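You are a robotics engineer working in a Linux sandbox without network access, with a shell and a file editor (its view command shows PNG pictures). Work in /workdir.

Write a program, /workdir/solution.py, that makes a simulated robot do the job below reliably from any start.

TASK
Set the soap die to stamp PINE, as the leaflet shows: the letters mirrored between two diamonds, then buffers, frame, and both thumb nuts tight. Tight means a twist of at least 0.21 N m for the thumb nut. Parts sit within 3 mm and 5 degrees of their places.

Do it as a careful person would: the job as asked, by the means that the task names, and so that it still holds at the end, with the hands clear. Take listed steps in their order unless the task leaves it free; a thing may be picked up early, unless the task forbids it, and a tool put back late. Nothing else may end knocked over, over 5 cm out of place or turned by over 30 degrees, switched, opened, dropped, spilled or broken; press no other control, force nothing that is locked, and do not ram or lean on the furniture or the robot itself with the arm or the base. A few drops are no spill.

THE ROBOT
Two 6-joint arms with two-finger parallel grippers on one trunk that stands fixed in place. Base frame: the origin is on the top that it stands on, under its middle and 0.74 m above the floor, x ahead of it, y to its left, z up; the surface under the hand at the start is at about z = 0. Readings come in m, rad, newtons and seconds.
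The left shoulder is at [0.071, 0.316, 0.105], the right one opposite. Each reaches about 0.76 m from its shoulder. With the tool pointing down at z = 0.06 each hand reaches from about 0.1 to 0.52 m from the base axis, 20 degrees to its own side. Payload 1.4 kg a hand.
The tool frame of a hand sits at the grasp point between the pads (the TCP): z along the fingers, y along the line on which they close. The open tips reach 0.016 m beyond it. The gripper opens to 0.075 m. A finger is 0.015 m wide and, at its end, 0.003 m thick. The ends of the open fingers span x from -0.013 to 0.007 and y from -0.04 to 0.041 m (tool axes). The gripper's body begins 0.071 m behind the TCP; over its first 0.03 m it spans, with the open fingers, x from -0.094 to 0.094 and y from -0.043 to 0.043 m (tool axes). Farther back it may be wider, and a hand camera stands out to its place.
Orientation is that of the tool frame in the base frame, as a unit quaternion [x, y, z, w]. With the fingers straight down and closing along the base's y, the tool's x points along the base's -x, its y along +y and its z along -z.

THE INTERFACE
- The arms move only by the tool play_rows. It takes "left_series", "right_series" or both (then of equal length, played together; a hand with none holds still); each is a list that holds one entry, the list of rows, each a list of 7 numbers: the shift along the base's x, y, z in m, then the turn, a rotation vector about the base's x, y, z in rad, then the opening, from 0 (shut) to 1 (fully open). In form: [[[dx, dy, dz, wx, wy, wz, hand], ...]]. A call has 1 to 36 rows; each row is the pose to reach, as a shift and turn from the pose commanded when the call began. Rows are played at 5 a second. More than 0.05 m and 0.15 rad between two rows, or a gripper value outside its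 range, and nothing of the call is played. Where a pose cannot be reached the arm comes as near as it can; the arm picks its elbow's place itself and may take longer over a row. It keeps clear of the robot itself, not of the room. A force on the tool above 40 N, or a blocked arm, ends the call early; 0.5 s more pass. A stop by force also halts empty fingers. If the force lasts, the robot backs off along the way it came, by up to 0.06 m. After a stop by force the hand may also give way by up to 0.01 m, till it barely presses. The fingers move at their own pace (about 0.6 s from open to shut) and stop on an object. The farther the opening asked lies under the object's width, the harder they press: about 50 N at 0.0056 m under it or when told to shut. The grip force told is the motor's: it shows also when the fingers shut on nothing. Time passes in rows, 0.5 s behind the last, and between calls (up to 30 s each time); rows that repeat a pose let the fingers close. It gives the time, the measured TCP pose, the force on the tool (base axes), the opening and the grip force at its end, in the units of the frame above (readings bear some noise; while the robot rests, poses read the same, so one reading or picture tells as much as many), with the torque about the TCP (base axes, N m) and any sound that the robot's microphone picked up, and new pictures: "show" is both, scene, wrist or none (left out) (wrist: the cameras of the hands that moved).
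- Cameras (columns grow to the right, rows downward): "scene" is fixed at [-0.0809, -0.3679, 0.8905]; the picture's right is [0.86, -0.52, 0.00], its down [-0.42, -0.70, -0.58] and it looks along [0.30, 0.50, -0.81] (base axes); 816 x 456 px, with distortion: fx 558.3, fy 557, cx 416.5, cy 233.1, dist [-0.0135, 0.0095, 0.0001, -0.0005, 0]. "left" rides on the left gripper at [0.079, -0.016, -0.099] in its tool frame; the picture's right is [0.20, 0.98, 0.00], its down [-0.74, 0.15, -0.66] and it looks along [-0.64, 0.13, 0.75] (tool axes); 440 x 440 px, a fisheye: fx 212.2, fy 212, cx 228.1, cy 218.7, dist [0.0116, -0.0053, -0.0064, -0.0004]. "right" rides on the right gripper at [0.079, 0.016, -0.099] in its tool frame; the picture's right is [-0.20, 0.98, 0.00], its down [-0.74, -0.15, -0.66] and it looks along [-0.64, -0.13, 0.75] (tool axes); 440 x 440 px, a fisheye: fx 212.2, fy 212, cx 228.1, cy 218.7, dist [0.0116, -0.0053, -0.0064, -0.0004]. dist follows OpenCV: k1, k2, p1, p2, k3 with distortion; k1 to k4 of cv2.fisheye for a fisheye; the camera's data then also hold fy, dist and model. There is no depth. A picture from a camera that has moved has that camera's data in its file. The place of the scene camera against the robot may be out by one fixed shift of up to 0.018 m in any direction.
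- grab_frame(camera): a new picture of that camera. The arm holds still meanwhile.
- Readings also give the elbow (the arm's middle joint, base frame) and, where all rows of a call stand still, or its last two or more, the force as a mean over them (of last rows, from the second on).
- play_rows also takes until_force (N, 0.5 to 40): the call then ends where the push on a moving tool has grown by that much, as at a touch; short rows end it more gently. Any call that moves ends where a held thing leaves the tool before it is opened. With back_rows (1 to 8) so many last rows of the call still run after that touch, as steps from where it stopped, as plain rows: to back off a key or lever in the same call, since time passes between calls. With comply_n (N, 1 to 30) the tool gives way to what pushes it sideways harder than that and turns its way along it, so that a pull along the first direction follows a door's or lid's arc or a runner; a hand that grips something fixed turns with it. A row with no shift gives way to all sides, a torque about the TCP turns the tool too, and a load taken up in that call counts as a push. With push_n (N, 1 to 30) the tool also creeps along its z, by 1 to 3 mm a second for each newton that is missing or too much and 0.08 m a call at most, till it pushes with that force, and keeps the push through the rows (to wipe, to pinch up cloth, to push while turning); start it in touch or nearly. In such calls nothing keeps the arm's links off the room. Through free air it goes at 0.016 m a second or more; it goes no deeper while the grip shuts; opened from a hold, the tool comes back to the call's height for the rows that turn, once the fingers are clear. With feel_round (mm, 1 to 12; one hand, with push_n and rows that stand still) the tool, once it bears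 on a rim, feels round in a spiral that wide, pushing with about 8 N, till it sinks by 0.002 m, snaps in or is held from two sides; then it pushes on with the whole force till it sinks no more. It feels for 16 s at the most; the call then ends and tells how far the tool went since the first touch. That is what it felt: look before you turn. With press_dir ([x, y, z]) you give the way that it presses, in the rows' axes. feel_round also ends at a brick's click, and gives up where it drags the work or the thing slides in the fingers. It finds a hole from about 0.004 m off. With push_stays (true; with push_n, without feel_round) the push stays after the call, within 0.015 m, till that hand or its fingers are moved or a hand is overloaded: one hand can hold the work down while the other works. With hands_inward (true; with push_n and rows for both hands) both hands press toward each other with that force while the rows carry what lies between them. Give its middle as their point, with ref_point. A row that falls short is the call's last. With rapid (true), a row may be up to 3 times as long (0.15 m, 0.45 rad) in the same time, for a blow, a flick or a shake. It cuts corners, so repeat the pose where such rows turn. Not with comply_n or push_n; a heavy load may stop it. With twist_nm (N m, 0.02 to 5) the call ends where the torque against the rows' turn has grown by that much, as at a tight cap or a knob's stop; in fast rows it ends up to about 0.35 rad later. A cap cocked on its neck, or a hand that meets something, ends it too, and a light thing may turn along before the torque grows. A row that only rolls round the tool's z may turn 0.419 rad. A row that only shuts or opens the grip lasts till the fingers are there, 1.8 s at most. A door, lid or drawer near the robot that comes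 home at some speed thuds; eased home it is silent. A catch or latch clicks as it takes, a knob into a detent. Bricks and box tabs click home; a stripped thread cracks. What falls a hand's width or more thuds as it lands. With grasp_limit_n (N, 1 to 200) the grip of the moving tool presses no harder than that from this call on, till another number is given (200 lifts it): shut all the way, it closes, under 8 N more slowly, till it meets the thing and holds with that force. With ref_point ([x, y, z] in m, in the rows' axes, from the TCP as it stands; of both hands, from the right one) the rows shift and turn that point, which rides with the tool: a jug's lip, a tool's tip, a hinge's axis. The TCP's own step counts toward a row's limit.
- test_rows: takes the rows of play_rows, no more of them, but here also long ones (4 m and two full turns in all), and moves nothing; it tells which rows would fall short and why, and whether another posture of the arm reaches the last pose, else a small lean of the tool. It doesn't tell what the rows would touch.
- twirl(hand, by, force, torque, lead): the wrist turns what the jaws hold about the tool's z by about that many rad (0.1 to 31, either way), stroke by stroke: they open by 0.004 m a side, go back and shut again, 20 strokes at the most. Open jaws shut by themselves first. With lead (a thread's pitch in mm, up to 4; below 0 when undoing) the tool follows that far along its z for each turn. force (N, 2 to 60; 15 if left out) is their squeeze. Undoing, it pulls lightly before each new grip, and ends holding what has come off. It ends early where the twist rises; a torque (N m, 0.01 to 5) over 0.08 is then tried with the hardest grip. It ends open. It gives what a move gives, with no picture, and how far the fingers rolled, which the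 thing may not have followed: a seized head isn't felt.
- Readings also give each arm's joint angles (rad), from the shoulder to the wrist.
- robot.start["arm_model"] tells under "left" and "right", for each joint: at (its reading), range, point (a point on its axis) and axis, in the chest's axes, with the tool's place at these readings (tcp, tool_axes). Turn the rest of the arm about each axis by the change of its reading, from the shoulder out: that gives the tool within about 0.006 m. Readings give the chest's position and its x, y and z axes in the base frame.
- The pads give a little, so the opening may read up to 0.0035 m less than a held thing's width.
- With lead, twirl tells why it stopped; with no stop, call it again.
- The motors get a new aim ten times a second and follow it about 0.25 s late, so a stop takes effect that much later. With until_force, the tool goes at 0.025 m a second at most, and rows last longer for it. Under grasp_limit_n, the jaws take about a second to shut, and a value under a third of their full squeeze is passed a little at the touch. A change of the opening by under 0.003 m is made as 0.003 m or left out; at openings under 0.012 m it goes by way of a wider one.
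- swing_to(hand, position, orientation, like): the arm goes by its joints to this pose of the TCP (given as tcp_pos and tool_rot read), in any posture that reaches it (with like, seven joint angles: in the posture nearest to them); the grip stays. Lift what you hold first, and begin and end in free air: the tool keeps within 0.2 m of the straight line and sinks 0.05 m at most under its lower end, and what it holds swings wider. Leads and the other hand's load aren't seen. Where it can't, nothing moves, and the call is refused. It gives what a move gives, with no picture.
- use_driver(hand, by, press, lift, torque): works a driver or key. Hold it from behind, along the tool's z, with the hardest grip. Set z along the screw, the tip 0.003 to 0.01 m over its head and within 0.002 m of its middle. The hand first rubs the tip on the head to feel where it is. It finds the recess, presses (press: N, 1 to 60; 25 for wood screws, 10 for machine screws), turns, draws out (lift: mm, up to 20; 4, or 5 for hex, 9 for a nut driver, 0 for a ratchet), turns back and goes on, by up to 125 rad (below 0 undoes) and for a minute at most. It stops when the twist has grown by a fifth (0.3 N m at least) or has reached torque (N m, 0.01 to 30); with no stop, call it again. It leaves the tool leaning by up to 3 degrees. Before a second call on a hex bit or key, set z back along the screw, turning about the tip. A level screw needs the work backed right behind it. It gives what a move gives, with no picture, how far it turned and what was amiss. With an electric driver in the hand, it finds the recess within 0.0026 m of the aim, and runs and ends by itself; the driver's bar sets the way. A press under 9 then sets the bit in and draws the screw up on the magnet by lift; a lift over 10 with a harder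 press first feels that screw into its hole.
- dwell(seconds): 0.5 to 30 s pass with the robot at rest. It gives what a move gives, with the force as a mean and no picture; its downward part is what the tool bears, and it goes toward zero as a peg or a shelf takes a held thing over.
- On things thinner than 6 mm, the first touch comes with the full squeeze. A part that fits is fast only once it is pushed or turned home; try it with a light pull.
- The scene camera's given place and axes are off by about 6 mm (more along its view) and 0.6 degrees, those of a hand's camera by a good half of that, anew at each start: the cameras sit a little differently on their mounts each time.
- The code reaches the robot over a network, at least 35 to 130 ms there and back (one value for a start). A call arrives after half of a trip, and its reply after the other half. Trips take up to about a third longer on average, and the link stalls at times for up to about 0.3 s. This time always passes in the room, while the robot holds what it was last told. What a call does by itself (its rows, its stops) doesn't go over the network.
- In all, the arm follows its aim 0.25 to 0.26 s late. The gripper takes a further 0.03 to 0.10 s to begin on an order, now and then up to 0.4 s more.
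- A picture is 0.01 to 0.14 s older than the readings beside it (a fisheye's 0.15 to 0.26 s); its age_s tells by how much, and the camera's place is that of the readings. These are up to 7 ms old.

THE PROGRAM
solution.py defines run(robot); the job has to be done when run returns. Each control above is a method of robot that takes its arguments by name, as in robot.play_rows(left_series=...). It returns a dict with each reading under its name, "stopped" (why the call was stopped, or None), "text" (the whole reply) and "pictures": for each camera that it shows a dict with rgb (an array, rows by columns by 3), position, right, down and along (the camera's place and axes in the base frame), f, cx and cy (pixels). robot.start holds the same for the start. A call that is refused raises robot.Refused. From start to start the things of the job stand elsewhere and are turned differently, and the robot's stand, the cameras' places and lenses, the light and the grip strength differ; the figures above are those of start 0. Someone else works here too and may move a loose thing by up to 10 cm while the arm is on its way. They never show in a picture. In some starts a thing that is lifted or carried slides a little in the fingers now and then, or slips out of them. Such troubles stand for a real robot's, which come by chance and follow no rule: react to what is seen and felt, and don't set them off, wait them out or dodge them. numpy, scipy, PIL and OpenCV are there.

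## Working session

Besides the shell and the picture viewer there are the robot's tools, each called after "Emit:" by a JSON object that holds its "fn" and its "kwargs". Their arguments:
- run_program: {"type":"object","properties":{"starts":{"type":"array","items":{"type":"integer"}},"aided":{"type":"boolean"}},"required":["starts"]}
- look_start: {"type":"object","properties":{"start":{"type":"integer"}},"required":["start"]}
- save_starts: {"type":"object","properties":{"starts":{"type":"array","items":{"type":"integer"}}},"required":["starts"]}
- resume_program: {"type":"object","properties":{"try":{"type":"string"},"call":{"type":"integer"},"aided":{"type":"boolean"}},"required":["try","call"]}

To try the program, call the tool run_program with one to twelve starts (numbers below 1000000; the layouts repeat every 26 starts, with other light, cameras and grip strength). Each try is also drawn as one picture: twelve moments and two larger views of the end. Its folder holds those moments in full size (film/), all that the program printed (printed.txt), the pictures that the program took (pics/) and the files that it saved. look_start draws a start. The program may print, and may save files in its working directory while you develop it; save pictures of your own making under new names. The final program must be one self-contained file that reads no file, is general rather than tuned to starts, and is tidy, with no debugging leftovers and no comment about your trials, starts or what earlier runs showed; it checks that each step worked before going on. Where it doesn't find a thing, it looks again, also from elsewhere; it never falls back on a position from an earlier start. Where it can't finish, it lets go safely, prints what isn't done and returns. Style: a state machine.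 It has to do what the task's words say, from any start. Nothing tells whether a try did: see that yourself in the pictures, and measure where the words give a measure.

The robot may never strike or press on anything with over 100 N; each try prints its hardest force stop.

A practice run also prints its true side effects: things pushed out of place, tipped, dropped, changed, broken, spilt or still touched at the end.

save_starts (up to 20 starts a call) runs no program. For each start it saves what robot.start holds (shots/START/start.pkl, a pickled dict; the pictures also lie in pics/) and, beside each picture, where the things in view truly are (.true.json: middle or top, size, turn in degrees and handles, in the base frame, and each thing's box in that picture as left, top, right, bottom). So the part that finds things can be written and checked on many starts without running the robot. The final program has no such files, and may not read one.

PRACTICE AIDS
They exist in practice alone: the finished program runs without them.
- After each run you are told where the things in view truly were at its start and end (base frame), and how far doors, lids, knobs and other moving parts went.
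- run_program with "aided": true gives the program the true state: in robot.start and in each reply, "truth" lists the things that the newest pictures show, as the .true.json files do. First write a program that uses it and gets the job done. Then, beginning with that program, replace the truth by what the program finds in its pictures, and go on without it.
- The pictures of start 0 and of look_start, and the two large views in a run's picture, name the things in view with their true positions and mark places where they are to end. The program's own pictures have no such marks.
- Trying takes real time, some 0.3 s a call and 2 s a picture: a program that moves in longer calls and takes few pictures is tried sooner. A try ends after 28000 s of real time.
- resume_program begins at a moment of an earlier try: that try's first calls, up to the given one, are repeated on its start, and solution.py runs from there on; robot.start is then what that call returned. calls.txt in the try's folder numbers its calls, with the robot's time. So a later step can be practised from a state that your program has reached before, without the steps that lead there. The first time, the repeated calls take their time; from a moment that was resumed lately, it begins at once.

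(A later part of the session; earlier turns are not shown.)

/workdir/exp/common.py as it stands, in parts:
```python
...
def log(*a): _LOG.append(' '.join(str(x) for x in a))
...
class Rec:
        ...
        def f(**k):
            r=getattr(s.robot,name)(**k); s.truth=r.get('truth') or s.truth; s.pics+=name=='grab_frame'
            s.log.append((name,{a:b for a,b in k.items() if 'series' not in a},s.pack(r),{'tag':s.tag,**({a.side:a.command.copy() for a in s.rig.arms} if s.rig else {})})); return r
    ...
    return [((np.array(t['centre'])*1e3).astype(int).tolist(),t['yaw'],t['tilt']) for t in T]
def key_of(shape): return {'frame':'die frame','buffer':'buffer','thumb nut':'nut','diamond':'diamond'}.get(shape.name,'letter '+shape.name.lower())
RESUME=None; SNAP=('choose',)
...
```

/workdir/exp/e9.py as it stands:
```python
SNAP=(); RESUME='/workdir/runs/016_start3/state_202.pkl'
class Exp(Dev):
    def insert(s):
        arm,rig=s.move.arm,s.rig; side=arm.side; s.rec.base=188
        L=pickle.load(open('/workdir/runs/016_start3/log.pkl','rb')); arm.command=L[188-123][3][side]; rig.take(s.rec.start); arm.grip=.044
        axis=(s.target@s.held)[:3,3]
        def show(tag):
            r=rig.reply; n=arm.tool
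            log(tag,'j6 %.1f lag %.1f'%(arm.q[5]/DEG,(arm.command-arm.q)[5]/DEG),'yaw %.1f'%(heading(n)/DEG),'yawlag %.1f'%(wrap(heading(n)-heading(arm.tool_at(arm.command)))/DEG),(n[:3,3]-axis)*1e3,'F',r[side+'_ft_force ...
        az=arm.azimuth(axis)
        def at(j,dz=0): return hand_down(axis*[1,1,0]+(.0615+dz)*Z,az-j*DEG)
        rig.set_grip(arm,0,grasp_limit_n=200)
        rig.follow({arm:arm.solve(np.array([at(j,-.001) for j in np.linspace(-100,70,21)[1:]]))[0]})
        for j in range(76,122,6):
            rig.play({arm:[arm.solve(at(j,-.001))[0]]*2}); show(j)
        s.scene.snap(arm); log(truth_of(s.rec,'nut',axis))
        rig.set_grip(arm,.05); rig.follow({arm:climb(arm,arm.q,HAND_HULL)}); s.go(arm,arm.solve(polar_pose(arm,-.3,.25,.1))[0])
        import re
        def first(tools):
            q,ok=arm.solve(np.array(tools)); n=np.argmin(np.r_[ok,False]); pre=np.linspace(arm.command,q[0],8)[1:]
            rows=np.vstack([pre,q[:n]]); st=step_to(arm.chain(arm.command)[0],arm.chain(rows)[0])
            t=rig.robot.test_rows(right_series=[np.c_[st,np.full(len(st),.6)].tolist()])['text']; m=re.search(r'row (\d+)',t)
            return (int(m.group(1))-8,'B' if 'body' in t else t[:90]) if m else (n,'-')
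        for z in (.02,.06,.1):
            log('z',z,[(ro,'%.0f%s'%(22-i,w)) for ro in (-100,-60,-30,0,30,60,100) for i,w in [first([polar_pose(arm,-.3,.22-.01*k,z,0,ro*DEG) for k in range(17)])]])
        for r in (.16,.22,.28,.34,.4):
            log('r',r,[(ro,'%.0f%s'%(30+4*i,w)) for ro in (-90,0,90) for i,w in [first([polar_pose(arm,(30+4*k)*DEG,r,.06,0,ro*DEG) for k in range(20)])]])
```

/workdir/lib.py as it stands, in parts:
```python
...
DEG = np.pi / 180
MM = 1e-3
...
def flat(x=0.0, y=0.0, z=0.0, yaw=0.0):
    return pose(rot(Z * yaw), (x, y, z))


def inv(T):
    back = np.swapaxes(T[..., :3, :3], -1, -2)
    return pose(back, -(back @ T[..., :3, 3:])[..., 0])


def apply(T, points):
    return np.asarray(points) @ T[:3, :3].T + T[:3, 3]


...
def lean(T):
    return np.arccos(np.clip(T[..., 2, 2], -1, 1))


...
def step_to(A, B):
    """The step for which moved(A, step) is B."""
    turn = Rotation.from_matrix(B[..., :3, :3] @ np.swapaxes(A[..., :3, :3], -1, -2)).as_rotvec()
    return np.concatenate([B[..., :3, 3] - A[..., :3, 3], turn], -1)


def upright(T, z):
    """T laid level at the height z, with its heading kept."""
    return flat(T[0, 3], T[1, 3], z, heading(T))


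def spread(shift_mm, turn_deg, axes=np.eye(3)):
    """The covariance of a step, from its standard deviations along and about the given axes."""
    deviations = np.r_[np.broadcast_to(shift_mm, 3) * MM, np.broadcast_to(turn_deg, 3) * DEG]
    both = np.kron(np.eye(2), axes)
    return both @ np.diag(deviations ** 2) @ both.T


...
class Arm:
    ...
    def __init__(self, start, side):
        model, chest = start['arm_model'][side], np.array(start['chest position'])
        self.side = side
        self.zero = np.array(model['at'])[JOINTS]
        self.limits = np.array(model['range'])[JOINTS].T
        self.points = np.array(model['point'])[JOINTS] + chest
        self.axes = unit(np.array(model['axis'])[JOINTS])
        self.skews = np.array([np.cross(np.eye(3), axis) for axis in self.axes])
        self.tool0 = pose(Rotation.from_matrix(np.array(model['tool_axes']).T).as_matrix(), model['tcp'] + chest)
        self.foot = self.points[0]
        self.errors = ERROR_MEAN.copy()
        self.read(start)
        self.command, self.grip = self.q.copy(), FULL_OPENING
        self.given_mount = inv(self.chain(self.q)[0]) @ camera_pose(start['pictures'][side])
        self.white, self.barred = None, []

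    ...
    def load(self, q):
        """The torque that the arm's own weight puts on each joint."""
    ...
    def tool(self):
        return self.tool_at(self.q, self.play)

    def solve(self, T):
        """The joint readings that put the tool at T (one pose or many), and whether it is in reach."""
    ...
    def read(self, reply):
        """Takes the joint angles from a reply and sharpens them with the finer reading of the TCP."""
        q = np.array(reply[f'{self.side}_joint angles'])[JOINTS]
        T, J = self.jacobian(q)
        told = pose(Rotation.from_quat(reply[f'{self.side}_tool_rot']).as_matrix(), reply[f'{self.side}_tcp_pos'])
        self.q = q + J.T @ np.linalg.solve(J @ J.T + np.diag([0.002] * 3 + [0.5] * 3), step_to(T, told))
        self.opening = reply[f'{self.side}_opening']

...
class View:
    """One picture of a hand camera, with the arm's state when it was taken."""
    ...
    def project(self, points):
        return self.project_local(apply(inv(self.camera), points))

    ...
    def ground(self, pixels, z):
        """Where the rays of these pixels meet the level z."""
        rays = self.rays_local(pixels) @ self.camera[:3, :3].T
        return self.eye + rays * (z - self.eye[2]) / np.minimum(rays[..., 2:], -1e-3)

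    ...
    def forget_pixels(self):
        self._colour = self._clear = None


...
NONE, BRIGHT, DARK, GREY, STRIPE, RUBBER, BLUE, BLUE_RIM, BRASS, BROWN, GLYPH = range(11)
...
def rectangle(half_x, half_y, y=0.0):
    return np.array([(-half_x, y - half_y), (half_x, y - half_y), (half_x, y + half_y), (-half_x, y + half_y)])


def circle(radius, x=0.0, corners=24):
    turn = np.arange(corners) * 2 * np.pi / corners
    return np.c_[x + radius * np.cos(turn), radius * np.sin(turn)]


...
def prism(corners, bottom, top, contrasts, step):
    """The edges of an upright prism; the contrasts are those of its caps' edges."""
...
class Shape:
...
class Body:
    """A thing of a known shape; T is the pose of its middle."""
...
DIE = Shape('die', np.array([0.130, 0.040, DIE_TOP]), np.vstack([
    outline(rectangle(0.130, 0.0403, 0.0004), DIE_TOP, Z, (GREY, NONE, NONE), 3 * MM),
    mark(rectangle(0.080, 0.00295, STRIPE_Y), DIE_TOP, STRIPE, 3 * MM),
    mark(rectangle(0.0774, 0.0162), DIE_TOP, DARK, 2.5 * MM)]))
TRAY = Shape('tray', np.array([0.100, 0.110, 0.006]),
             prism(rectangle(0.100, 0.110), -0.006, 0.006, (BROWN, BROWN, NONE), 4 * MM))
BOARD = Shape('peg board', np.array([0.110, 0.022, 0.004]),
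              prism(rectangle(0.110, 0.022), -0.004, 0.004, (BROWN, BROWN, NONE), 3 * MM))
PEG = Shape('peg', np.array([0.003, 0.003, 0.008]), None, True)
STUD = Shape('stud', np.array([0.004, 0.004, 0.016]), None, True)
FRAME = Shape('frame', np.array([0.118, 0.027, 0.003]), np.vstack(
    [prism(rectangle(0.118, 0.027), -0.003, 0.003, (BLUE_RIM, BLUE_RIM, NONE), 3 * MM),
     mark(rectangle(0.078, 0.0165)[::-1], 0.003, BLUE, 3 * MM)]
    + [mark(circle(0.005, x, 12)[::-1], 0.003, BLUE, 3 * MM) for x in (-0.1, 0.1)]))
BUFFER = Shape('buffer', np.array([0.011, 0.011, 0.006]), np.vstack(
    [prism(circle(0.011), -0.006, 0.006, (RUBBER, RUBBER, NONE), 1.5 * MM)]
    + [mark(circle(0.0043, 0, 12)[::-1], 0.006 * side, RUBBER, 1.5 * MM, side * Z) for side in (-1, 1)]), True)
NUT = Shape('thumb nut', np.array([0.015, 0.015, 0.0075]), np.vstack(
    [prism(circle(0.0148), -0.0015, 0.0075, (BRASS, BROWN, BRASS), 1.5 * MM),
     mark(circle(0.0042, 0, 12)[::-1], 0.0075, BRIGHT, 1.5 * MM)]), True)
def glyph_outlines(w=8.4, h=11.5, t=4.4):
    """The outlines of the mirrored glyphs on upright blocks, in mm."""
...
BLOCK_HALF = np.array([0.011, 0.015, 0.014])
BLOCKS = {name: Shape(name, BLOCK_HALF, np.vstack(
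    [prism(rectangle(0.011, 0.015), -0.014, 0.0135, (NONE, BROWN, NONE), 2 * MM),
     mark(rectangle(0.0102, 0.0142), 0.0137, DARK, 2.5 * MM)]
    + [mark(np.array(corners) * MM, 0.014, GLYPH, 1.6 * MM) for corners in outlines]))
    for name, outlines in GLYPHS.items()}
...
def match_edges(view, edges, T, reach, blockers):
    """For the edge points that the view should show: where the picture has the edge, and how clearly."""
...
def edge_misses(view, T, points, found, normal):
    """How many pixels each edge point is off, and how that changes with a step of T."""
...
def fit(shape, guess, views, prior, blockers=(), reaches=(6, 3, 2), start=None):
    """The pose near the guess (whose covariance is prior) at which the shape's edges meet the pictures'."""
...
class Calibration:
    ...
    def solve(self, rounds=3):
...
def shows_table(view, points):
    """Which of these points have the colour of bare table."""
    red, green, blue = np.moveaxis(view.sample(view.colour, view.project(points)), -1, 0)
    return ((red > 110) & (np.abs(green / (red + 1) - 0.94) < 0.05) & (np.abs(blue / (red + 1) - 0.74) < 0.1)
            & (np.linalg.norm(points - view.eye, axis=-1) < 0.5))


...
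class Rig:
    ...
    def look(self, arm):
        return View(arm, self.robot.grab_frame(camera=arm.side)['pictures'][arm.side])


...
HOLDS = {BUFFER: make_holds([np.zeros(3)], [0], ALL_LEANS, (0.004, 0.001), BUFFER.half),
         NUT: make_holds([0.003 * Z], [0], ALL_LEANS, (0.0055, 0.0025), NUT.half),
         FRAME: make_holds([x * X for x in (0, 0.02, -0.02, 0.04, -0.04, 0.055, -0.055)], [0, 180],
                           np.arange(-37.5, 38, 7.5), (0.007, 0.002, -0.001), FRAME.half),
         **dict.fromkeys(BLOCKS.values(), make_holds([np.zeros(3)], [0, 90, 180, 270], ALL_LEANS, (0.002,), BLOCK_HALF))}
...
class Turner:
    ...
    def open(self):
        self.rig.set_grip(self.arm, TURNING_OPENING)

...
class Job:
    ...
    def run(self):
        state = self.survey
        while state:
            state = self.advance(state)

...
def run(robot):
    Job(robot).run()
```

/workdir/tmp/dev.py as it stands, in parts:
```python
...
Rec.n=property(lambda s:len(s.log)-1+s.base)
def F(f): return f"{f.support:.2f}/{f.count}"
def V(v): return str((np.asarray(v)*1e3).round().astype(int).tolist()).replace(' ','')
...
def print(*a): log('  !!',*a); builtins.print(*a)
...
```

```bash
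cd /workdir; cat > rp.py <<'EOF'
"""Run(name): replay of a dev run. .view(call), .truth(call,key,near), .job(call); draw(view,bodies)"""
import pickle,glob,re,cv2,numpy as np,lib
from lib import *
np.set_printoptions(linewidth=200,suppress=True,precision=1)
SH={s.name:s for s in [DIE,TRAY,BOARD,PEG,STUD,FRAME,BUFFER,NUT,*BLOCKS.values()]}
def S(step): return ' '.join('%.1f'%x for x in np.asarray(step)*[1e3,1e3,1e3,1/DEG,1/DEG,1/DEG])
def F(f): return f"{f.support:.2f}/{f.count}"
class U(pickle.Unpickler):
    def persistent_load(s,k): return SH[k[1]] if k[0]=='shape' else None if k[0]=='rec' else getattr(lib,k[1],lib.Job)
class Run:
    def __init__(s,name):
        s.dir=glob.glob('/workdir/runs/'+name)[0]; s.L=pickle.load(open(s.dir+'/log.pkl','rb')); s.base=s.L[0][1].get('base',0)
        s.snaps=sorted(int(re.findall(r'state_(\d+)',f)[0]) for f in glob.glob(s.dir+'/state_*.pkl')); s.j=s.job(0); s.arms={a.side:a for a in s.j.rig.arms}
    def job(s,call):
        n=max([k for k in s.snaps if k<=call] or s.snaps[:1]); return U(open(f'{s.dir}/state_{n}.pkl','rb')).load()[0]
    def pics(s,tags=None): return [i+s.base for i,e in enumerate(s.L) if e[0]=='grab_frame' and (not tags or e[3]['tag'] in tags)]
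    def tag(s,call): return s.L[call-s.base][3]['tag']
    def view(s,call):
        i=call-s.base
        while s.L[i][0]!='grab_frame': i-=1
        e=s.L[i]; side=e[1]['camera']; arm=s.arms[side]; k=i
        while side+'_joint angles' not in s.L[k][2]: k-=1
        arm.read(s.L[k][2]); arm.command=e[3][side]; p=dict(e[2]['pictures'][side]); p['rgb']=cv2.imdecode(p['rgb'],1)
        v=View(arm,p); v.call=i+s.base; v.T=e[2].get('truth') or []; return v
def truth(v,key,near):
    T=[t for t in v.T if key in t['name']]
    return min(T,key=lambda t:np.linalg.norm(np.array(t['centre'])-near)) if T else None
def key_of(shape): return {'frame':'die frame','buffer':'buffer','thumb nut':'nut','diamond':'diamond'}.get(shape.name,'letter '+shape.name.lower())
def draw(v,bodies=(),at=None,half=45,k=6,text='',blockers=(),gain=1):
    c=np.round(v.project(at if at is not None else bodies[0].place)).astype(int); im=cv2.copyMakeBorder(v.raw[...,::-1],half,half,half,half,0)
    c=c.clip(0,439); im=cv2.resize(np.clip(im[c[1]:c[1]+2*half,c[0]:c[0]+2*half]*float(gain),0,255).astype(np.uint8),None,fx=k,fy=k,interpolation=cv2.INTER_CUBIC)
    for b,col in zip(bodies,[(0,255,0),(255,0,255),(255,255,0)]*9):
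        m=match_edges(v,b.shape.edges,b.T,2,blockers)
        if m is not None:
            for p in (v.project(apply(b.T,m[0]))-c+half+.5)*k: cv2.circle(im,(int(p[0]),int(p[1])),1,col,-1)
    cv2.putText(im,f'{v.call} {text}',(4,14),0,.5,(255,255,255),1); return im
def show(ims,cols):
    ims=list(ims)+[0*ims[0]]*(-len(ims)%cols); cv2.imwrite('/workdir/tmp/s.png',np.vstack([np.hstack(ims[i:i+cols]) for i in range(0,len(ims),cols)]))
EOF
cat > tmp/a1.py <<'EOF'
from rp import *
r=Run('020_start0'); ims=[]
for call,name in ((47,'P'),(50,'P'),(72,'I'),(76,'I'),(256,'N'),(262,'N')):
    v=r.view(call); sh=BLOCKS[name]; hs=HOLDS[sh]
    t=truth(v,key_of(sh),v.tool[:3,3]); print(call,t['centre'],t['yaw'],t['tilt'],v.tool[:3,3]*1e3,lean(v.tool@np.diag([1,-1,-1,1]))/DEG)
    best=max((fit(sh,v.tool@inv(hs.T[i]),[v],spread((2,.4,2),(.6,.5,.6),v.tool[:3,:3])) for i in range(len(hs.T)) if hs.T[i][2,2]<-.999 and hs.width[i]>.025),key=lambda f:f.support)
    print('   ',F(best),(inv(v.tool)@best.T)[:3,3]*1e3)
    ims.append(draw(v,[Body(sh,best.T)],half=42,k=6,gain=1.3))
show(ims,3)
EOF
./py tmp/a1.py
```

```text
47 [0.267, 0.354, 0.082] 111.0 0 [265.2 348.7  92.8] 1.7858012887742267
    0.66/85 [ 0.1  0.5 12.2]
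50 [0.32, 0.113, 0.081] -90.0 1 [317.6 101.5  92.1] 0.33163117099804396
    0.49/87 [ 1.6  0.4 12.2]
72 [0.325, 0.379, 0.08] -66.0 0 [324.4 370.8  94.2] 0.24351812595643846
    0.56/74 [-0.9  0.3 13.1]
76 [0.319, 0.136, 0.034] -90.0 4 [317.2 126.1  47.9] 4.487363271197102
    0.58/74 [ 1.3  0.2 11.7]
256 [0.221, 0.457, 0.081] -63.0 1 [219.6 451.1  93.2] 1.0983710801912325
    0.42/103 [-1.6  0.1 13.2]
262 [0.319, 0.161, 0.034] -90.0 3 [317.2 152.   45.7] 2.876694436641728
    0.59/99 [-0.8  0.3 10.6]
```

View /workdir/tmp/s.png

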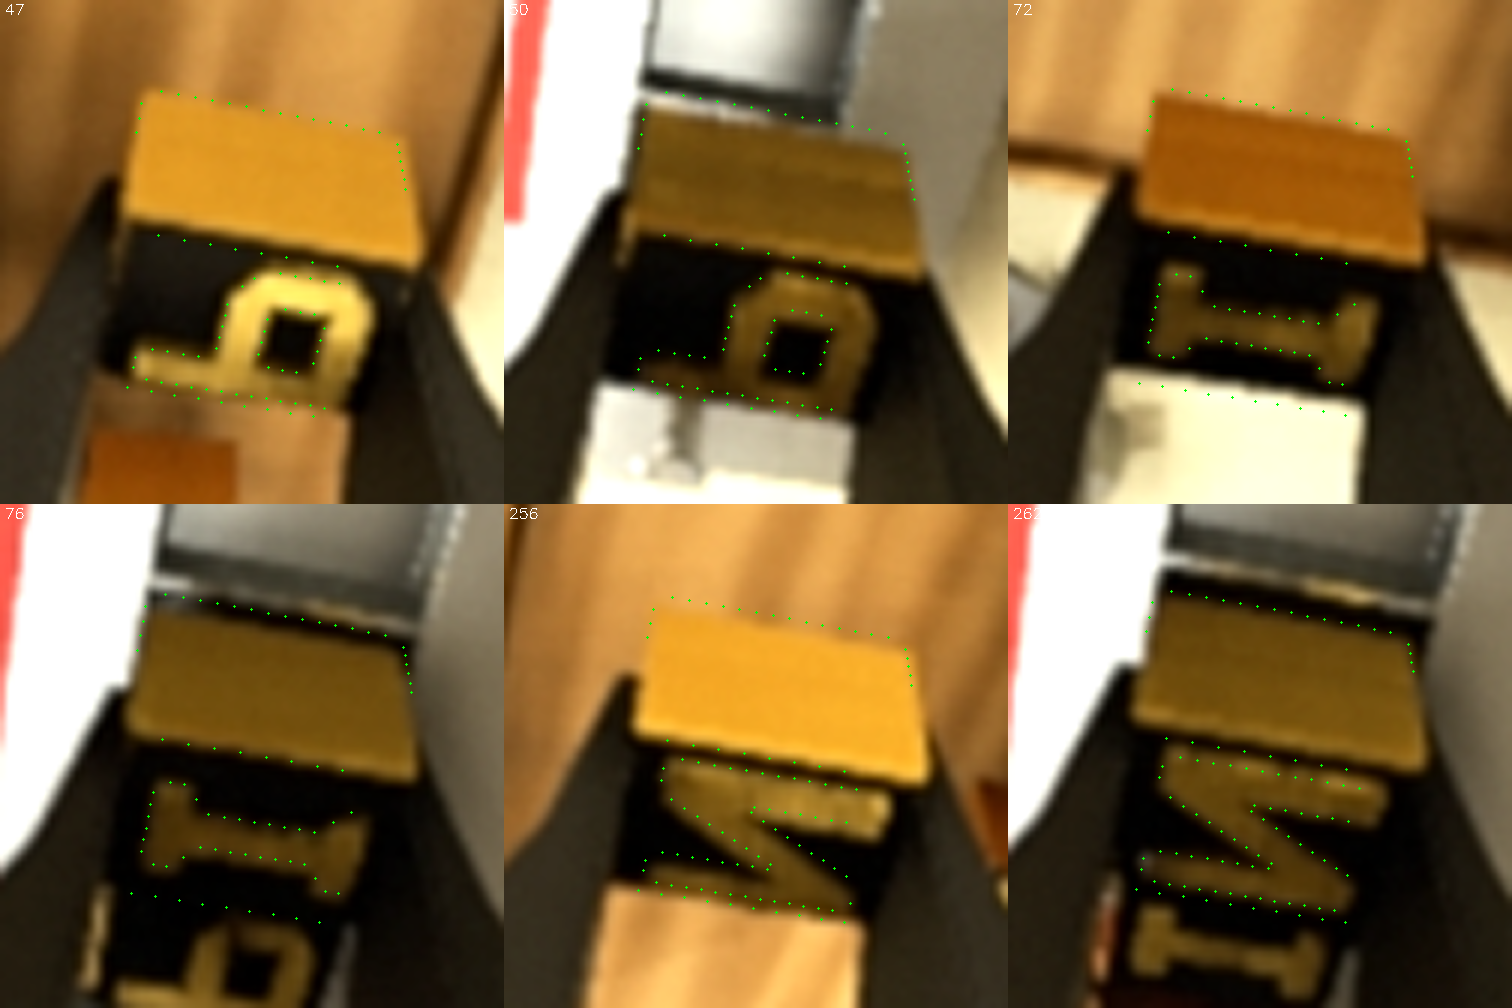

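```bash
cd /workdir; grep -vE "held|dab|reach |grasp " runs/020_start3/log.txt | cut -c1-175; echo; grep -vE "held|dab|reach |grasp |aim|check" runs/020_start5/log.txt | cut -c1-150 | head -40
```

```text
10 14s P in pock survey 
31 52s P in pock learn_arms 
36 68s P in pock take_stock die[327,-242,10] fra[390,-597,17] dia[397,35,19] I[335,39,19] P[273,42,14] H[401,92,19] E[338,95,19] dia[276,99,19] L[341,152,19] T[404,148,19] N[2
  !! P in pocket 5: there is no way to take the part
36 68s P in pock plan FAILED 
36 68s P in pock recover 
38 72s P in pock search ['[274,40,19]']
41 77s P in pock plan right final cost 1.5 lean -0 x 0 [274,40,19]->[328,-281,26] j6 -28 82
56 104s P in pock aim miss -1.8 -1.1 10.8 -1.6 0.3 -0.1
64 117s P in pock check 0.83/138 off 0.3 -0.6 -0.3 -2.7 -2.9 1.2 [([320, -289, 26], -90.0, 0)]
69 121s I in pock plan left RELAY cost 5.2 lean -0 x 0 [336,37,19]->[180,-40,14] j6 -42 66
85 151s I in pock lay_down taken 0.00 [([175, -41, 14], -2.0, 0)]
88 156s I in pock plan right final cost 1.9 lean -0 x 0 [180,-39,14]->[328,-255,26] j6 56 87
105 179s I in pock aim miss -1.4 -0.5 15.7 -7.1 -0.1 -0.4
117 202s I in pock check 0.77/124 off 0.8 -0.4 -0.1 -2.2 -2.4 1.8 [([320, -263, 26], -89.0, 0)]
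120 207s N in pock plan left RELAY cost 4.1 lean -0 x 0 [280,153,19]->[100,20,14] j6 -48 -6
  !! N in pocket 3: the spot on the table is not free
131 224s N in pock lay_down FAILED 0.60/121 off 0.3 -0.8 0.2 -0.1 0.1 -0.1
132 226s N in pock recover 
  !! N in pocket 3: the spot on the table is not free
137 234s N in pock lay_down FAILED 0.60/121 off 0.3 -0.8 0.2 -0.1 0.1 -0.1
138 237s N in pock recover 
145 248s N in pock lay_down taken 0.00 [([158, -21, 14], -76.0, 0)]
148 253s N in pock plan right final cost 1.0 lean -0 x 0 [160,-21,14]->[327,-229,26] j6 -33 -70
163 276s N in pock aim miss -1.8 0.9 12.2 -0.5 0.4 -0.0
  !! N in pocket 3: the part does not go home
181 312s N in pock press_home FAILED 0.68/152 off -1.0 1.0 -0.1 0.3 -0.3 -0.3
182 314s N in pock recover 
189 326s N in pock lay_down taken 0.00 [([236, -107, 14], -136.0, 0)]
191 326s N in pock plan right final cost 1.0 lean -0 x 0 [242,-100,14]->[327,-229,26] j6 0 -70
205 344s N in pock aim miss -1.3 -0.7 10.6 0.4 0.4 -0.2
212 356s N in pock check 0.85/127 off -0.6 0.6 0.2 0.5 1.5 1.3 [([320, -237, 26], -90.0, 0)]
214 356s E in pock plan right final cost 2.0 lean 7 x 2 [339,93,19]->[327,-203,26] j6 -30 -69
228 378s E in pock aim miss -1.0 -0.5 10.1 0.3 0.5 -0.2
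236 390s E in pock check 0.82/123 off -0.5 0.0 0.1 0.2 1.9 0.8 [([320, -211, 26], -90.0, 0)]
238 390s diamond i plan right final cost 1.9 lean 7 x 2 [399,33,19]->[326,-177,26] j6 -49 -65
253 411s diamond i aim miss -1.6 -0.7 10.4 0.2 0.4 0.1
259 420s diamond i check 0.68/82 off -0.3 -0.1 -0.0 -0.2 1.6 1.0 [([320, -185, 26], -90.0, 0)]
261 420s diamond i plan right final cost 3.0 lean 7 x 2 [277,97,19]->[328,-307,26] j6 -25 -90
278 447s diamond i aim miss -2.1 0.2 12.6 0.8 0.1 -0.0
  !! diamond in pocket 6: the part does not go home
296 482s diamond i press_home FAILED 0.56/80 off 0.1 0.6 0.0 -0.1 0.0 0.4
297 484s diamond i recover 
304 496s diamond i lay_down taken 0.00 [([238, -107, 14], -135.0, 0)]
306 496s diamond i plan right final cost 1.7 lean -0 x 0 [243,-100,14]->[328,-307,26] j6 -0 -85
321 516s diamond i aim miss -1.9 0.6 9.7 1.0 0.7 -0.0
336 541s diamond i check 0.74/112 off -0.3 0.5 0.1 2.9 2.2 2.0 [([320, -315, 26], -90.0, 0)]
340 552s left buff examine [242,-446,14] lean 0 0.81/100 [([231, -451, 14], -87.0, 0)]
342 552s left buff plan right final cost 0.8 lean -0 x 0 [242,-446,14]->[326,-142,26] j6 4 -29
356 575s left buff aim miss -1.0 -2.0 35.7 -0.4 0.3 -0.1
364 589s left buff check 0.95/32 off 0.2 -0.0 -0.1 -0.0 -0.2 0.2 [([320, -150, 26], 18.0, 0)]
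368 600s right buf examine [246,-501,14] lean 0 0.79/100 [([234, -507, 14], -87.0, 0)]
370 600s right buf plan right final cost 0.8 lean -0 x 0 [246,-501,14]->[329,-342,26] j6 -3 42
383 618s right buf aim miss -1.1 -0.9 37.3 0.4 0.3 0.0
389 629s right buf check 0.92/32 off -0.3 -0.7 -0.1 -0.1 0.1 0.2 [([319, -350, 26], -102.0, 0)]
391 629s frame plan right final cost 1.6 lean -0 x 0 [390,-597,17]->[327,-242,35] j6 27 90
410 656s frame aim miss -0.9 -1.9 24.5 -0.2 0.2 -0.2
418 669s frame check 0.85/251 off 0.0 -1.4 0.6 0.8 -0.6 -0.2 [([320, -251, 35], -90.0, 0)]
422 677s left thum examine [250,-557,15] lean 0 0.81/180 [([237, -563, 16], -87.0, 0)]
424 677s left thum plan right final cost 0.0 lean -0 x 0 [250,-557,15]->[326,-142,45] j6 22 -29
437 699s left thum aim miss -0.5 -0.6 17.0 -0.0 0.3 -0.0
460 723s left thum start_thread 
461 723s left thum check 0.71/90 off -0.4 -0.2 0.8 -0.6 -0.1 -0.1 [([320, -150, 52], -150.0, 0)]
465 732s right thu examine [255,-612,16] lean 0 0.79/180 [([240, -619, 16], -87.0, 0)]
467 732s right thu plan right final cost 0.1 lean -0 x 0 [255,-612,16]->[329,-342,45] j6 -3 42
480 750s right thu aim miss -1.0 -0.6 17.8 0.0 -0.0 -0.2
504 777s right thu start_thread 
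505 777s right thu check 0.77/92 off -0.6 -0.1 1.5 -0.5 -0.5 0.1 [([320, -350, 52], 69.0, 0)]
523 790s left thum reach_nut right -105..105 r 0.309
578 1015s left thum tighten turns 5.8 idle 0.02 [0.28, 0.33, 0.39, 0.34]
579 1015s left thum check_nut 0.70/78 off -0.1 -0.1 -1.3 0.3 -0.2 -0.1 [([320, -150, 46], 60.0, 0)]
597 1028s right thu reach_nut right -105..105 r 0.273
662 1234s right thu tighten turns 5.2 idle 0.02 [0.08, 0.05, 0.02, 0.07, 0.04, 0.05, 0.07, 0.02, 0.04, 0.04, 0.01, -0.01, 0.04, -0.01, 0.05, 0.02, 0.04, 0.06, 0.06, 0.04]
695 1279s right thu tighten turns 5.8 idle 0.03 [0.06, 0.2, 0.13, 0.18, 0.2, 0.24, 0.3, 0.22, 0.32, 0.26, 0.33, 0.34, 0.28, 0.25, 0.22, 0.13, 0.2, 0.25, 0.3, 0.41]
715 1306s right thu tighten turns 6.4 idle 0.03 [0.26, 0.38, 0.3, 0.38, 0.39]
716 1306s right thu check_nut 0.71/80 off 0.2 0.1 -1.0 0.8 -0.8 0.1 [([320, -350, 46], -83.0, 0)]
734 1316s left thum reach_nut right -105..105 r 0.309
747 1333s left thum tighten turns 0.0 idle 0.02 [0.27, 0.36, 0.35]
748 1333s left thum check_nut 0.68/78 off -0.1 0.3 -1.4 -0.1 -0.0 -0.0 [([320, -150, 46], 59.0, 0)]
749 1339s left thum finish 
  !! The die is set, and both thumb nuts are tight.
749 1339s left thum report 
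real 1692 s, cpu 19 s pics 150

10 14s P in pock survey 
31 51s P in pock learn_arms 
36 65s P in pock take_stock die[305,262,10] fra[445,-43,17] dia[209,498,14] I[157,532,19] H[240,546,19] P[105,566,19] E[187,579,19] T[270,593,19] dia[
40 65s P in pock plan left final cost 2.1 lean -0 x 0 [105,566,19]->[307,223,26] j6 60 19
63 98s I in pock plan left final cost 2.5 lean -0 x 0 [157,532,19]->[306,249,26] j6 -5 96
86 130s N in pock plan left final cost 2.5 lean -0 x 0 [165,661,19]->[305,275,26] j6 -9 90
111 164s E in pock plan left final cost 1.6 lean -0 x 0 [187,579,19]->[304,301,26] j6 -8 84
  !! diamond in pocket 1: there is no way to take the part
131 193s diamond i plan FAILED 0.92/105 off -0.1 0.1 -0.4 0.3 -0.5 0.2
132 195s diamond i recover 
134 195s diamond i plan left final cost 1.3 lean -0 x 0 [135,613,19]->[303,327,26] j6 -14 78
160 235s diamond i search ['[210,498,19]']
162 235s diamond i plan left final cost 3.7 lean -0 x 0 [210,498,19]->[308,197,26] j6 9 108
190 284s left buff examine [223,11,17] lean 2 0.87/100 [([228, 2, 14], -74.0, 0)]
192 284s left buff plan left final cost 0.8 lean -0 x 0 [223,11,17]->[301,362,26] j6 3 43
219 331s right buf examine [240,-45,15] lean 1 0.81/100 [([243, -52, 14], -74.0, 0)]
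222 337s right buf plan left final cost 0.8 lean -0 x 0 [240,-45,15]->[309,162,26] j6 -6 -23
247 375s frame plan left final cost 2.6 lean -15 x -2 [445,-43,17]->[305,262,35] j6 -40 -77
  !! frame: the part is not where it was
249 378s frame recover 
252 390s frame search ['[445,-43,17]']
255 395s frame plan left final cost 2.6 lean -15 x -2 [445,-43,17]->[305,262,35] j6 -40 -77
  !! frame: the part is not where it was
257 402s frame recover 
260 413s frame search ['[445,-44,17]']
263 418s frame plan left final cost 2.6 lean -15 x -2 [445,-44,17]->[305,262,35] j6 -40 -77
  !! frame: the part is not where it was
266 427s frame recover 
269 438s frame search ['[445,-43,17]']
272 443s frame plan left final cost 2.6 lean -15 x -2 [445,-43,17]->[305,262,35] j6 -40 -77
  !! frame: the part is not where it was
275 452s frame recover 
278 463s frame search ['[446,-45,17]']
281 468s frame plan left final cost 2.6 lean -15 x -2 [446,-45,17]->[305,262,35] j6 -40 -77
  !! frame: the part is not where it was
283 475s frame recover 
286 486s frame search ['[445,-44,17]']
289 492s frame plan left final cost 2.6 lean -15 x -2 [445,-44,17]->[305,262,35] j6 -40 -77
  !! frame: the part is not where it was
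291 498s frame recover 
```

```bash
cd /workdir; grep -vE "held|dab|reach |grasp |aim|check|recover" runs/020_start0/log.txt | cut -c1-130 | sed -n '14,48p'; echo;  grep -vE "held|dab|reach |grasp |aim|check|recover" runs/020_start7/log.txt | cut -c1-130 | head -14
cat > tmp/a2.py <<'EOF'
from rp import *
ims=[]
for run,n in (('020_start0',2),('020_start3',2),('020_start7',2)):
    r=Run(run); calls=[int(l.split()[0]) for l in open(r.dir+'/log.txt') if 'lay_down FAILED' in l][:n]
    for c in calls:
        v=r.view(c); print(run,c,v.call,v.tool[:3,3]*1e3)
        px=np.dstack(np.indices((440,440))[::-1]).astype(float); g=v.ground(px,0); ok=shows_table(v,g)
        im=v.raw[...,::-1].copy(); im[~ok&(v.clear>0)&(np.indices((440,440)).sum(0)%4==0)]=(255,0,255); ims.append(im)
show(ims,3)
EOF
./py tmp/a2.py
```

```text
245 374s N in pock plan left final cost 2.1 lean -0 x 0 [224,452,19]->[319,154,26] j6 -102 -63
  !! N in pocket 3: the part does not go in
327 499s N in pock insert FAILED 0.55/119 off 0.4 -0.3 0.2 -0.1 -0.0 -0.1
  !! N in pocket 3: the spot on the table is not free
333 509s N in pock lay_down FAILED 0.55/119 off 0.4 -0.3 0.2 -0.1 -0.0 -0.1
  !! N in pocket 3: the spot on the table is not free
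339 519s N in pock lay_down FAILED 0.55/119 off 0.4 -0.3 0.2 -0.1 -0.0 -0.1
  !! N in pocket 3: the spot on the table is not free
345 529s N in pock lay_down FAILED 0.55/119 off 0.4 -0.3 0.2 -0.1 -0.0 -0.1
  !! N in pocket 3: the spot on the table is not free
351 540s N in pock lay_down FAILED 0.55/119 off 0.4 -0.3 0.2 -0.1 -0.0 -0.1
359 553s N in pock lay_down taken 0.14 [([83, -53, 14], -74.0, 0)]
361 553s N in pock plan left final cost 0.8 lean -0 x 0 [80,-61,14]->[319,154,26] j6 2 -63
390 590s E in pock plan left final cost 1.9 lean -0 x 0 [304,424,19]->[319,180,26] j6 -96 -66
436 653s diamond i plan left final cost 1.6 lean -0 x 0 [383,397,19]->[319,206,26] j6 -81 -71
502 750s diamond i plan left final cost 1.5 lean -0 x 0 [246,400,19]->[319,76,26] j6 -92 -53
  !! diamond in pocket 6: the part does not go in
587 878s diamond i insert FAILED 0.57/80 off -0.0 0.3 0.1 0.0 0.0 0.7
595 892s diamond i lay_down taken 0.15 [([80, 91, 14], -75.0, 0)]
597 892s diamond i plan left final cost 0.6 lean -0 x 0 [77,81,14]->[319,76,26] j6 -0 -53
  !! diamond in pocket 6: the part does not go in
682 1020s diamond i insert FAILED 0.62/112 off 0.2 -0.3 -0.3 -0.1 -0.2 0.5
690 1034s diamond i lay_down taken 0.16 [([80, 90, 14], -74.0, 0)]
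692 1034s diamond i plan left final cost 0.6 lean -0 x 0 [78,81,14]->[319,76,26] j6 -1 -53
  !! diamond in pocket 6: the part does not go in
777 1164s diamond i insert FAILED 0.60/112 off -0.2 -0.4 -0.2 -0.1 -0.2 -1.6
785 1179s diamond i lay_down taken 0.19 [([79, 90, 14], -75.0, 0)]
787 1179s diamond i plan left final cost 0.6 lean -0 x 0 [77,80,14]->[319,76,26] j6 0 -53
  !! diamond in pocket 6: the fingers do not get round the part
797 1192s diamond i search ['[75,81,14]']
800 1198s diamond i plan right final cost 1.2 lean 7 x 2 [75,81,14]->[319,76,26] j6 -16 -32
  !! diamond in pocket 6: right hand out of reach, approached as far as the arm can
804 1204s diamond i plan right final cost 1.2 lean 7 x 2 [75,81,14]->[319,76,26] j6 -16 -32
  !! diamond in pocket 6: the part does not go in
878 1316s diamond i insert FAILED 0.68/112 off -1.0 0.6 0.2 -0.0 -0.1 1.4

10 14s P in pock survey 
31 53s P in pock learn_arms 
36 69s P in pock take_stock die[315,-248,10] fra[456,-587,17] P[250,-36,19] I[303,-4,19] dia[221,12,14] dia[357,27,19] E[275,45,19
39 75s P in pock plan right final cost 1.7 lean -0 x 0 [250,-36,19]->[315,-287,26] j6 -58 83
66 116s I in pock plan right final cost 3.3 lean -0 x 0 [303,-4,19]->[315,-261,26] j6 102 89
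97 158s N in pock plan left RELAY cost 5.7 lean -0 x 0 [193,62,19]->[160,-80,14] j6 2 68
112 184s N in pock lay_down taken 0.00 [([165, -81, 14], 0.0, 0)]
115 189s N in pock plan right final cost 2.5 lean -0 x 0 [161,-79,14]->[315,-235,26] j6 56 94
  !! N in pocket 3: the part does not go in
199 317s N in pock insert FAILED 0.67/152 off 0.3 -0.0 -0.0 -0.1 -0.1 0.9
  !! N in pocket 3: the spot on the table is not free
205 328s N in pock lay_down FAILED 0.67/152 off 0.3 -0.0 -0.0 -0.1 -0.1 0.9
  !! N in pocket 3: the spot on the table is not free
211 339s N in pock lay_down FAILED 0.67/152 off 0.3 -0.0 -0.0 -0.1 -0.1 0.9
020_start0 333 331 [181.9  97.1  86.5]
020_start0 339 337 [140.8  38.1  85. ]
020_start3 131 131 [101.4  22.5  92.9]
020_start3 137 135 [182.2  98.3  88.4]
020_start7 205 203 [ 284.6 -441.3   86.6]
020_start7 211 209 [ 123.7 -563.6   86.9]
```

View /workdir/tmp/s.png

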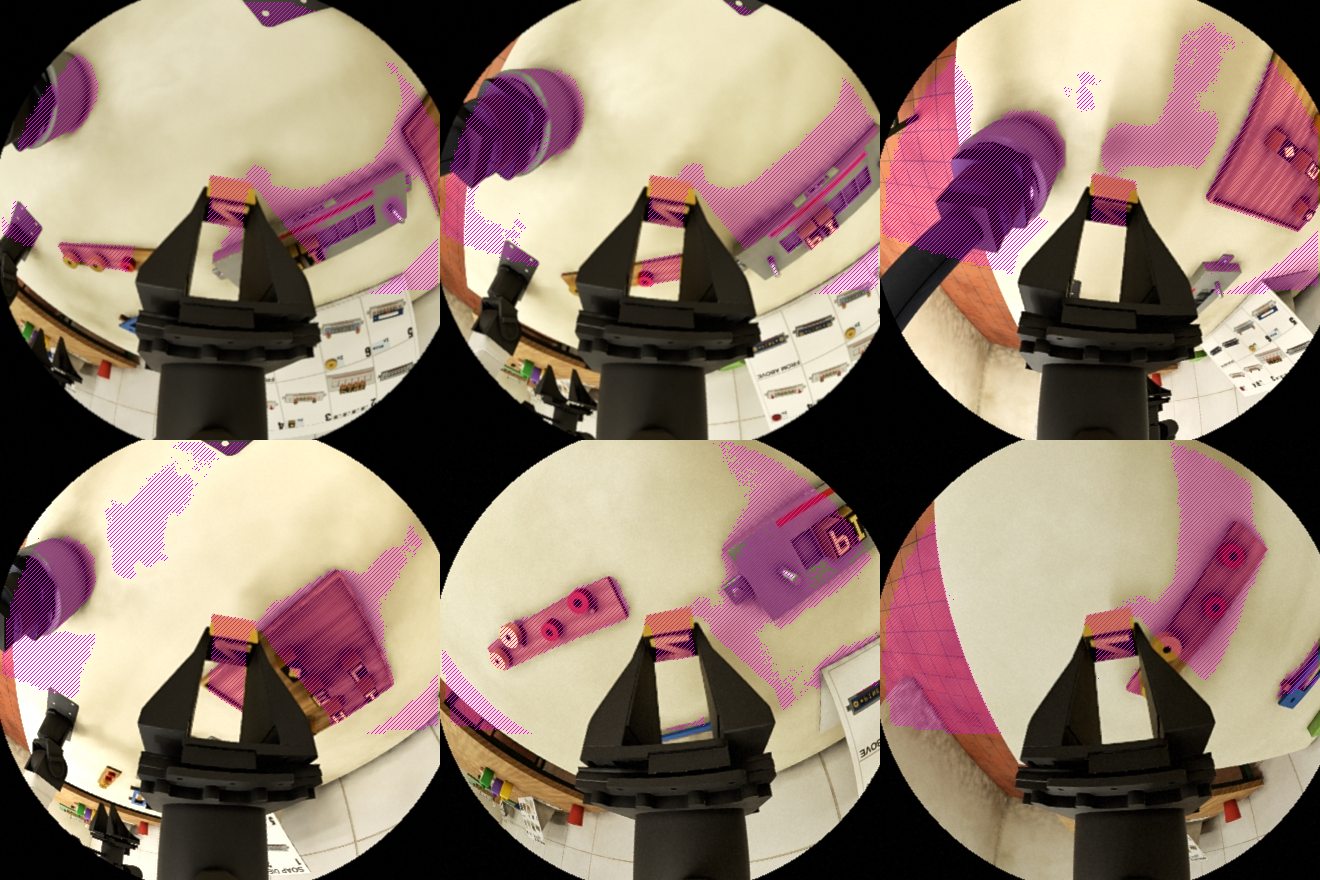

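```bash
cd /workdir; cat > tmp/a3.py <<'EOF'
from rp import *
import pickle
data=[]
for run in ('020_start0','020_start3','020_start5','020_start7'):
    r=Run(run); n=0
    for c in r.pics(('reach','grasp','check','carry','aim')):
        v=r.view(c); tag=r.tag(c)
        B=[t for t in v.T if 'type block' in t['name']]
        if not B: continue
        die=r.j.scene.die.T
        t=min(B,key=lambda t:np.linalg.norm((np.array(t['centre'])-v.tool[:3,3])[:2]))
        if np.linalg.norm((np.array(t['centre'])-v.tool[:3,3])[:2])>.035 or t['tilt']>1: continue
        name='diamond' if 'diamond' in t['name'] else t['name'].split()[1].upper(); sh=BLOCKS[name]
        held=tag in('carry','aim'); z=t['centre'][2]
        if held and abs(v.opening-.0295)>.002: continue
        if not held and min(abs(z-k) for k in(.014,.019,.026))>.0006: continue
        if tag=='check' and z!=.026: continue
        best=max((fit(sh,flat(*xy,z,t['yaw']*DEG),[v],spread((6,6,.3),(.3,.3,4)),(),(9,6,3,2,2)) for xy in (t['centre'][:2],v.tool[:2,3])),key=lambda f:f.support)
        if best.support>.42 and best.count>50:
            n+=1
            if run=='020_start0' and c>700: continue
            v.forget_pixels(); data.append((run,tag,name,v,best.T,z))
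    print(run,n)
pickle.dump(data,open('tmp/blockviews.pkl','wb')); print(len(data))
EOF
./py tmp/a3.py
cat > tmp/a4.py <<'EOF'
from rp import *
import pickle,sys
data=pickle.load(open('tmp/blockviews.pkl','rb'))
names=['hx','hy','zb','zw','px','py','zp','zg','w','h','t','foot']
p=np.array([11,15,-14,11.5,10.5,14.5,13,14,8.4,11.5,4.4,0.]); p0=p.copy(); sig=np.array([.3,.3,1,2,1,1,2,2,1,1,1,1])
def model(p,name):
    hx,hy,zb,zw,px,py,zp,zg,w,h,t,foot=p*MM
    E=[prism(rectangle(hx,hy),zb,zw,(NONE,BROWN,NONE),2.1*MM),prism(rectangle(px,py),zw,zp,(DARK,DARK,NONE),2.3*MM)]
    E+=[prism(np.array(c)*MM,zp,zg,(GLYPH,GLYPH,NONE),1.63*MM) for c in glyph_outlines(w/MM,h/MM,t/MM)[name]]
    E=np.vstack(E); post=(np.abs(E[:,5])>.9)&(E[:,2]>zw)
    return E[~post]
Ts=[d[4] for d in data]
for it in range(4):
    H=np.diag(sig**-2.); g=(p0-p)/sig**2; sup={}
    M={n:model(p,n) for n in BLOCKS}; D={}
    for n in BLOCKS:
        D[n]=[]
        for k in range(len(p)):
            e=model(p+1e-4*np.eye(len(p))[k],n); D[n].append((e[:,:3]-M[n][:,:3])/1e-4 if len(e)==len(M[n]) else 0*M[n][:,:3])
        D[n]=np.array(D[n])
    for i,(run,tag,name,v,T0,z) in enumerate(data):
        sh=Shape(name,BLOCK_HALF,M[name]); prior=spread((6,6,.6),(.5,.5,4)); guess=upright(Ts[i],z)
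        f=fit(sh,guess,[v],prior,(),(4,2,2)); Ts[i]=f.T; sup.setdefault(tag,[]).append((f.support,(f.T[2,3]-z)*1e3))
        pts,found,normal,wt,con=match_edges(v,sh.edges,f.T,2,())
        idx=np.argmin(np.linalg.norm(pts[:,None]-sh.edges[None,:,:3],axis=-1),1)
        miss,J=edge_misses(v,f.T,pts,found,normal); Jp=np.einsum('ni,kni->nk',J[:,:3]@f.T[:3,:3],D[name][:,idx])
        w=wt/(1+(miss/.8)**2)**2/.81; A=np.hstack([J,Jp]); HH=A.T@(A*w[:,None]); gg=-A.T@(w*miss)
        K=np.linalg.inv(prior); HH[:6,:6]+=K; gg[:6]-=K@step_to(guess,f.T)
        G=HH[6:,:6]@np.linalg.inv(HH[:6,:6]); H+=HH[6:,6:]-G@HH[:6,6:]; g+=gg[6:]-G@gg[:6]
        v.forget_pixels()
    p=p+1.3*np.linalg.solve(H,g); print(dict(zip(names,p.round(2).tolist())),{k:np.mean(x,0).round(2).tolist() for k,x in sup.items()})
print(np.sqrt(np.diag(np.linalg.inv(H))).round(2).tolist())
ims=[]
for i in np.linspace(3,len(data)-1,8).astype(int):
    run,tag,name,v,_,z=data[i]; ims.append(draw(v,[Body(Shape(name,BLOCK_HALF,model(p,name)),Ts[i])],half=38,k=5,gain=1.3,text=tag))
show(ims,4)
EOF
time ./py tmp/a4.py
```

```text
020_start0 86
020_start3 45
020_start5 33
020_start7 21
161
{'hx': 11.19, 'hy': 14.99, 'zb': -13.44, 'zw': 10.81, 'px': 10.19, 'py': 14.32, 'zp': 12.74, 'zg': 13.47, 'w': 8.42, 'h': 11.47, 't': 4.21, 'foot': 0.0} {'reach': [0.79, -0.12], 'grasp': [0.7, -0.09], 'carry': [0.67, -0.16], 'aim': [0.66, -0.04], 'check': [0.65, -0.07]}
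{'hx': 11.25, 'hy': 14.98, 'zb': -13.17, 'zw': 10.27, 'px': 9.89, 'py': 14.24, 'zp': 12.83, 'zg': 13.42, 'w': 8.42, 'h': 11.46, 't': 4.18, 'foot': 0.0} {'reach': [0.82, -0.04], 'grasp': [0.73, 0.08], 'carry': [0.72, -0.06], 'aim': [0.71, 0.03], 'check': [0.69, -0.09]}
{'hx': 11.29, 'hy': 14.98, 'zb': -13.06, 'zw': 9.79, 'px': 9.59, 'py': 14.2, 'zp': 12.93, 'zg': 13.4, 'w': 8.42, 'h': 11.46, 't': 4.18, 'foot': 0.0} {'reach': [0.83, -0.02], 'grasp': [0.74, 0.11], 'carry': [0.74, -0.04], 'aim': [0.72, 0.02], 'check': [0.7, -0.1]}
{'hx': 11.29, 'hy': 14.98, 'zb': -13.13, 'zw': 9.31, 'px': 9.34, 'py': 14.18, 'zp': 12.95, 'zg': 13.34, 'w': 8.43, 'h': 11.46, 't': 4.18, 'foot': 0.0} {'reach': [0.83, -0.01], 'grasp': [0.75, 0.12], 'carry': [0.75, -0.04], 'aim': [0.74, 0.02], 'check': [0.7, -0.09]}
[0.07, 0.04, 0.38, 0.29, 0.05, 0.04, 0.29, 0.27, 0.03, 0.03, 0.03, 1.0]
real	0m8.031s
user	0m7.994s
sys	0m0.188s
```

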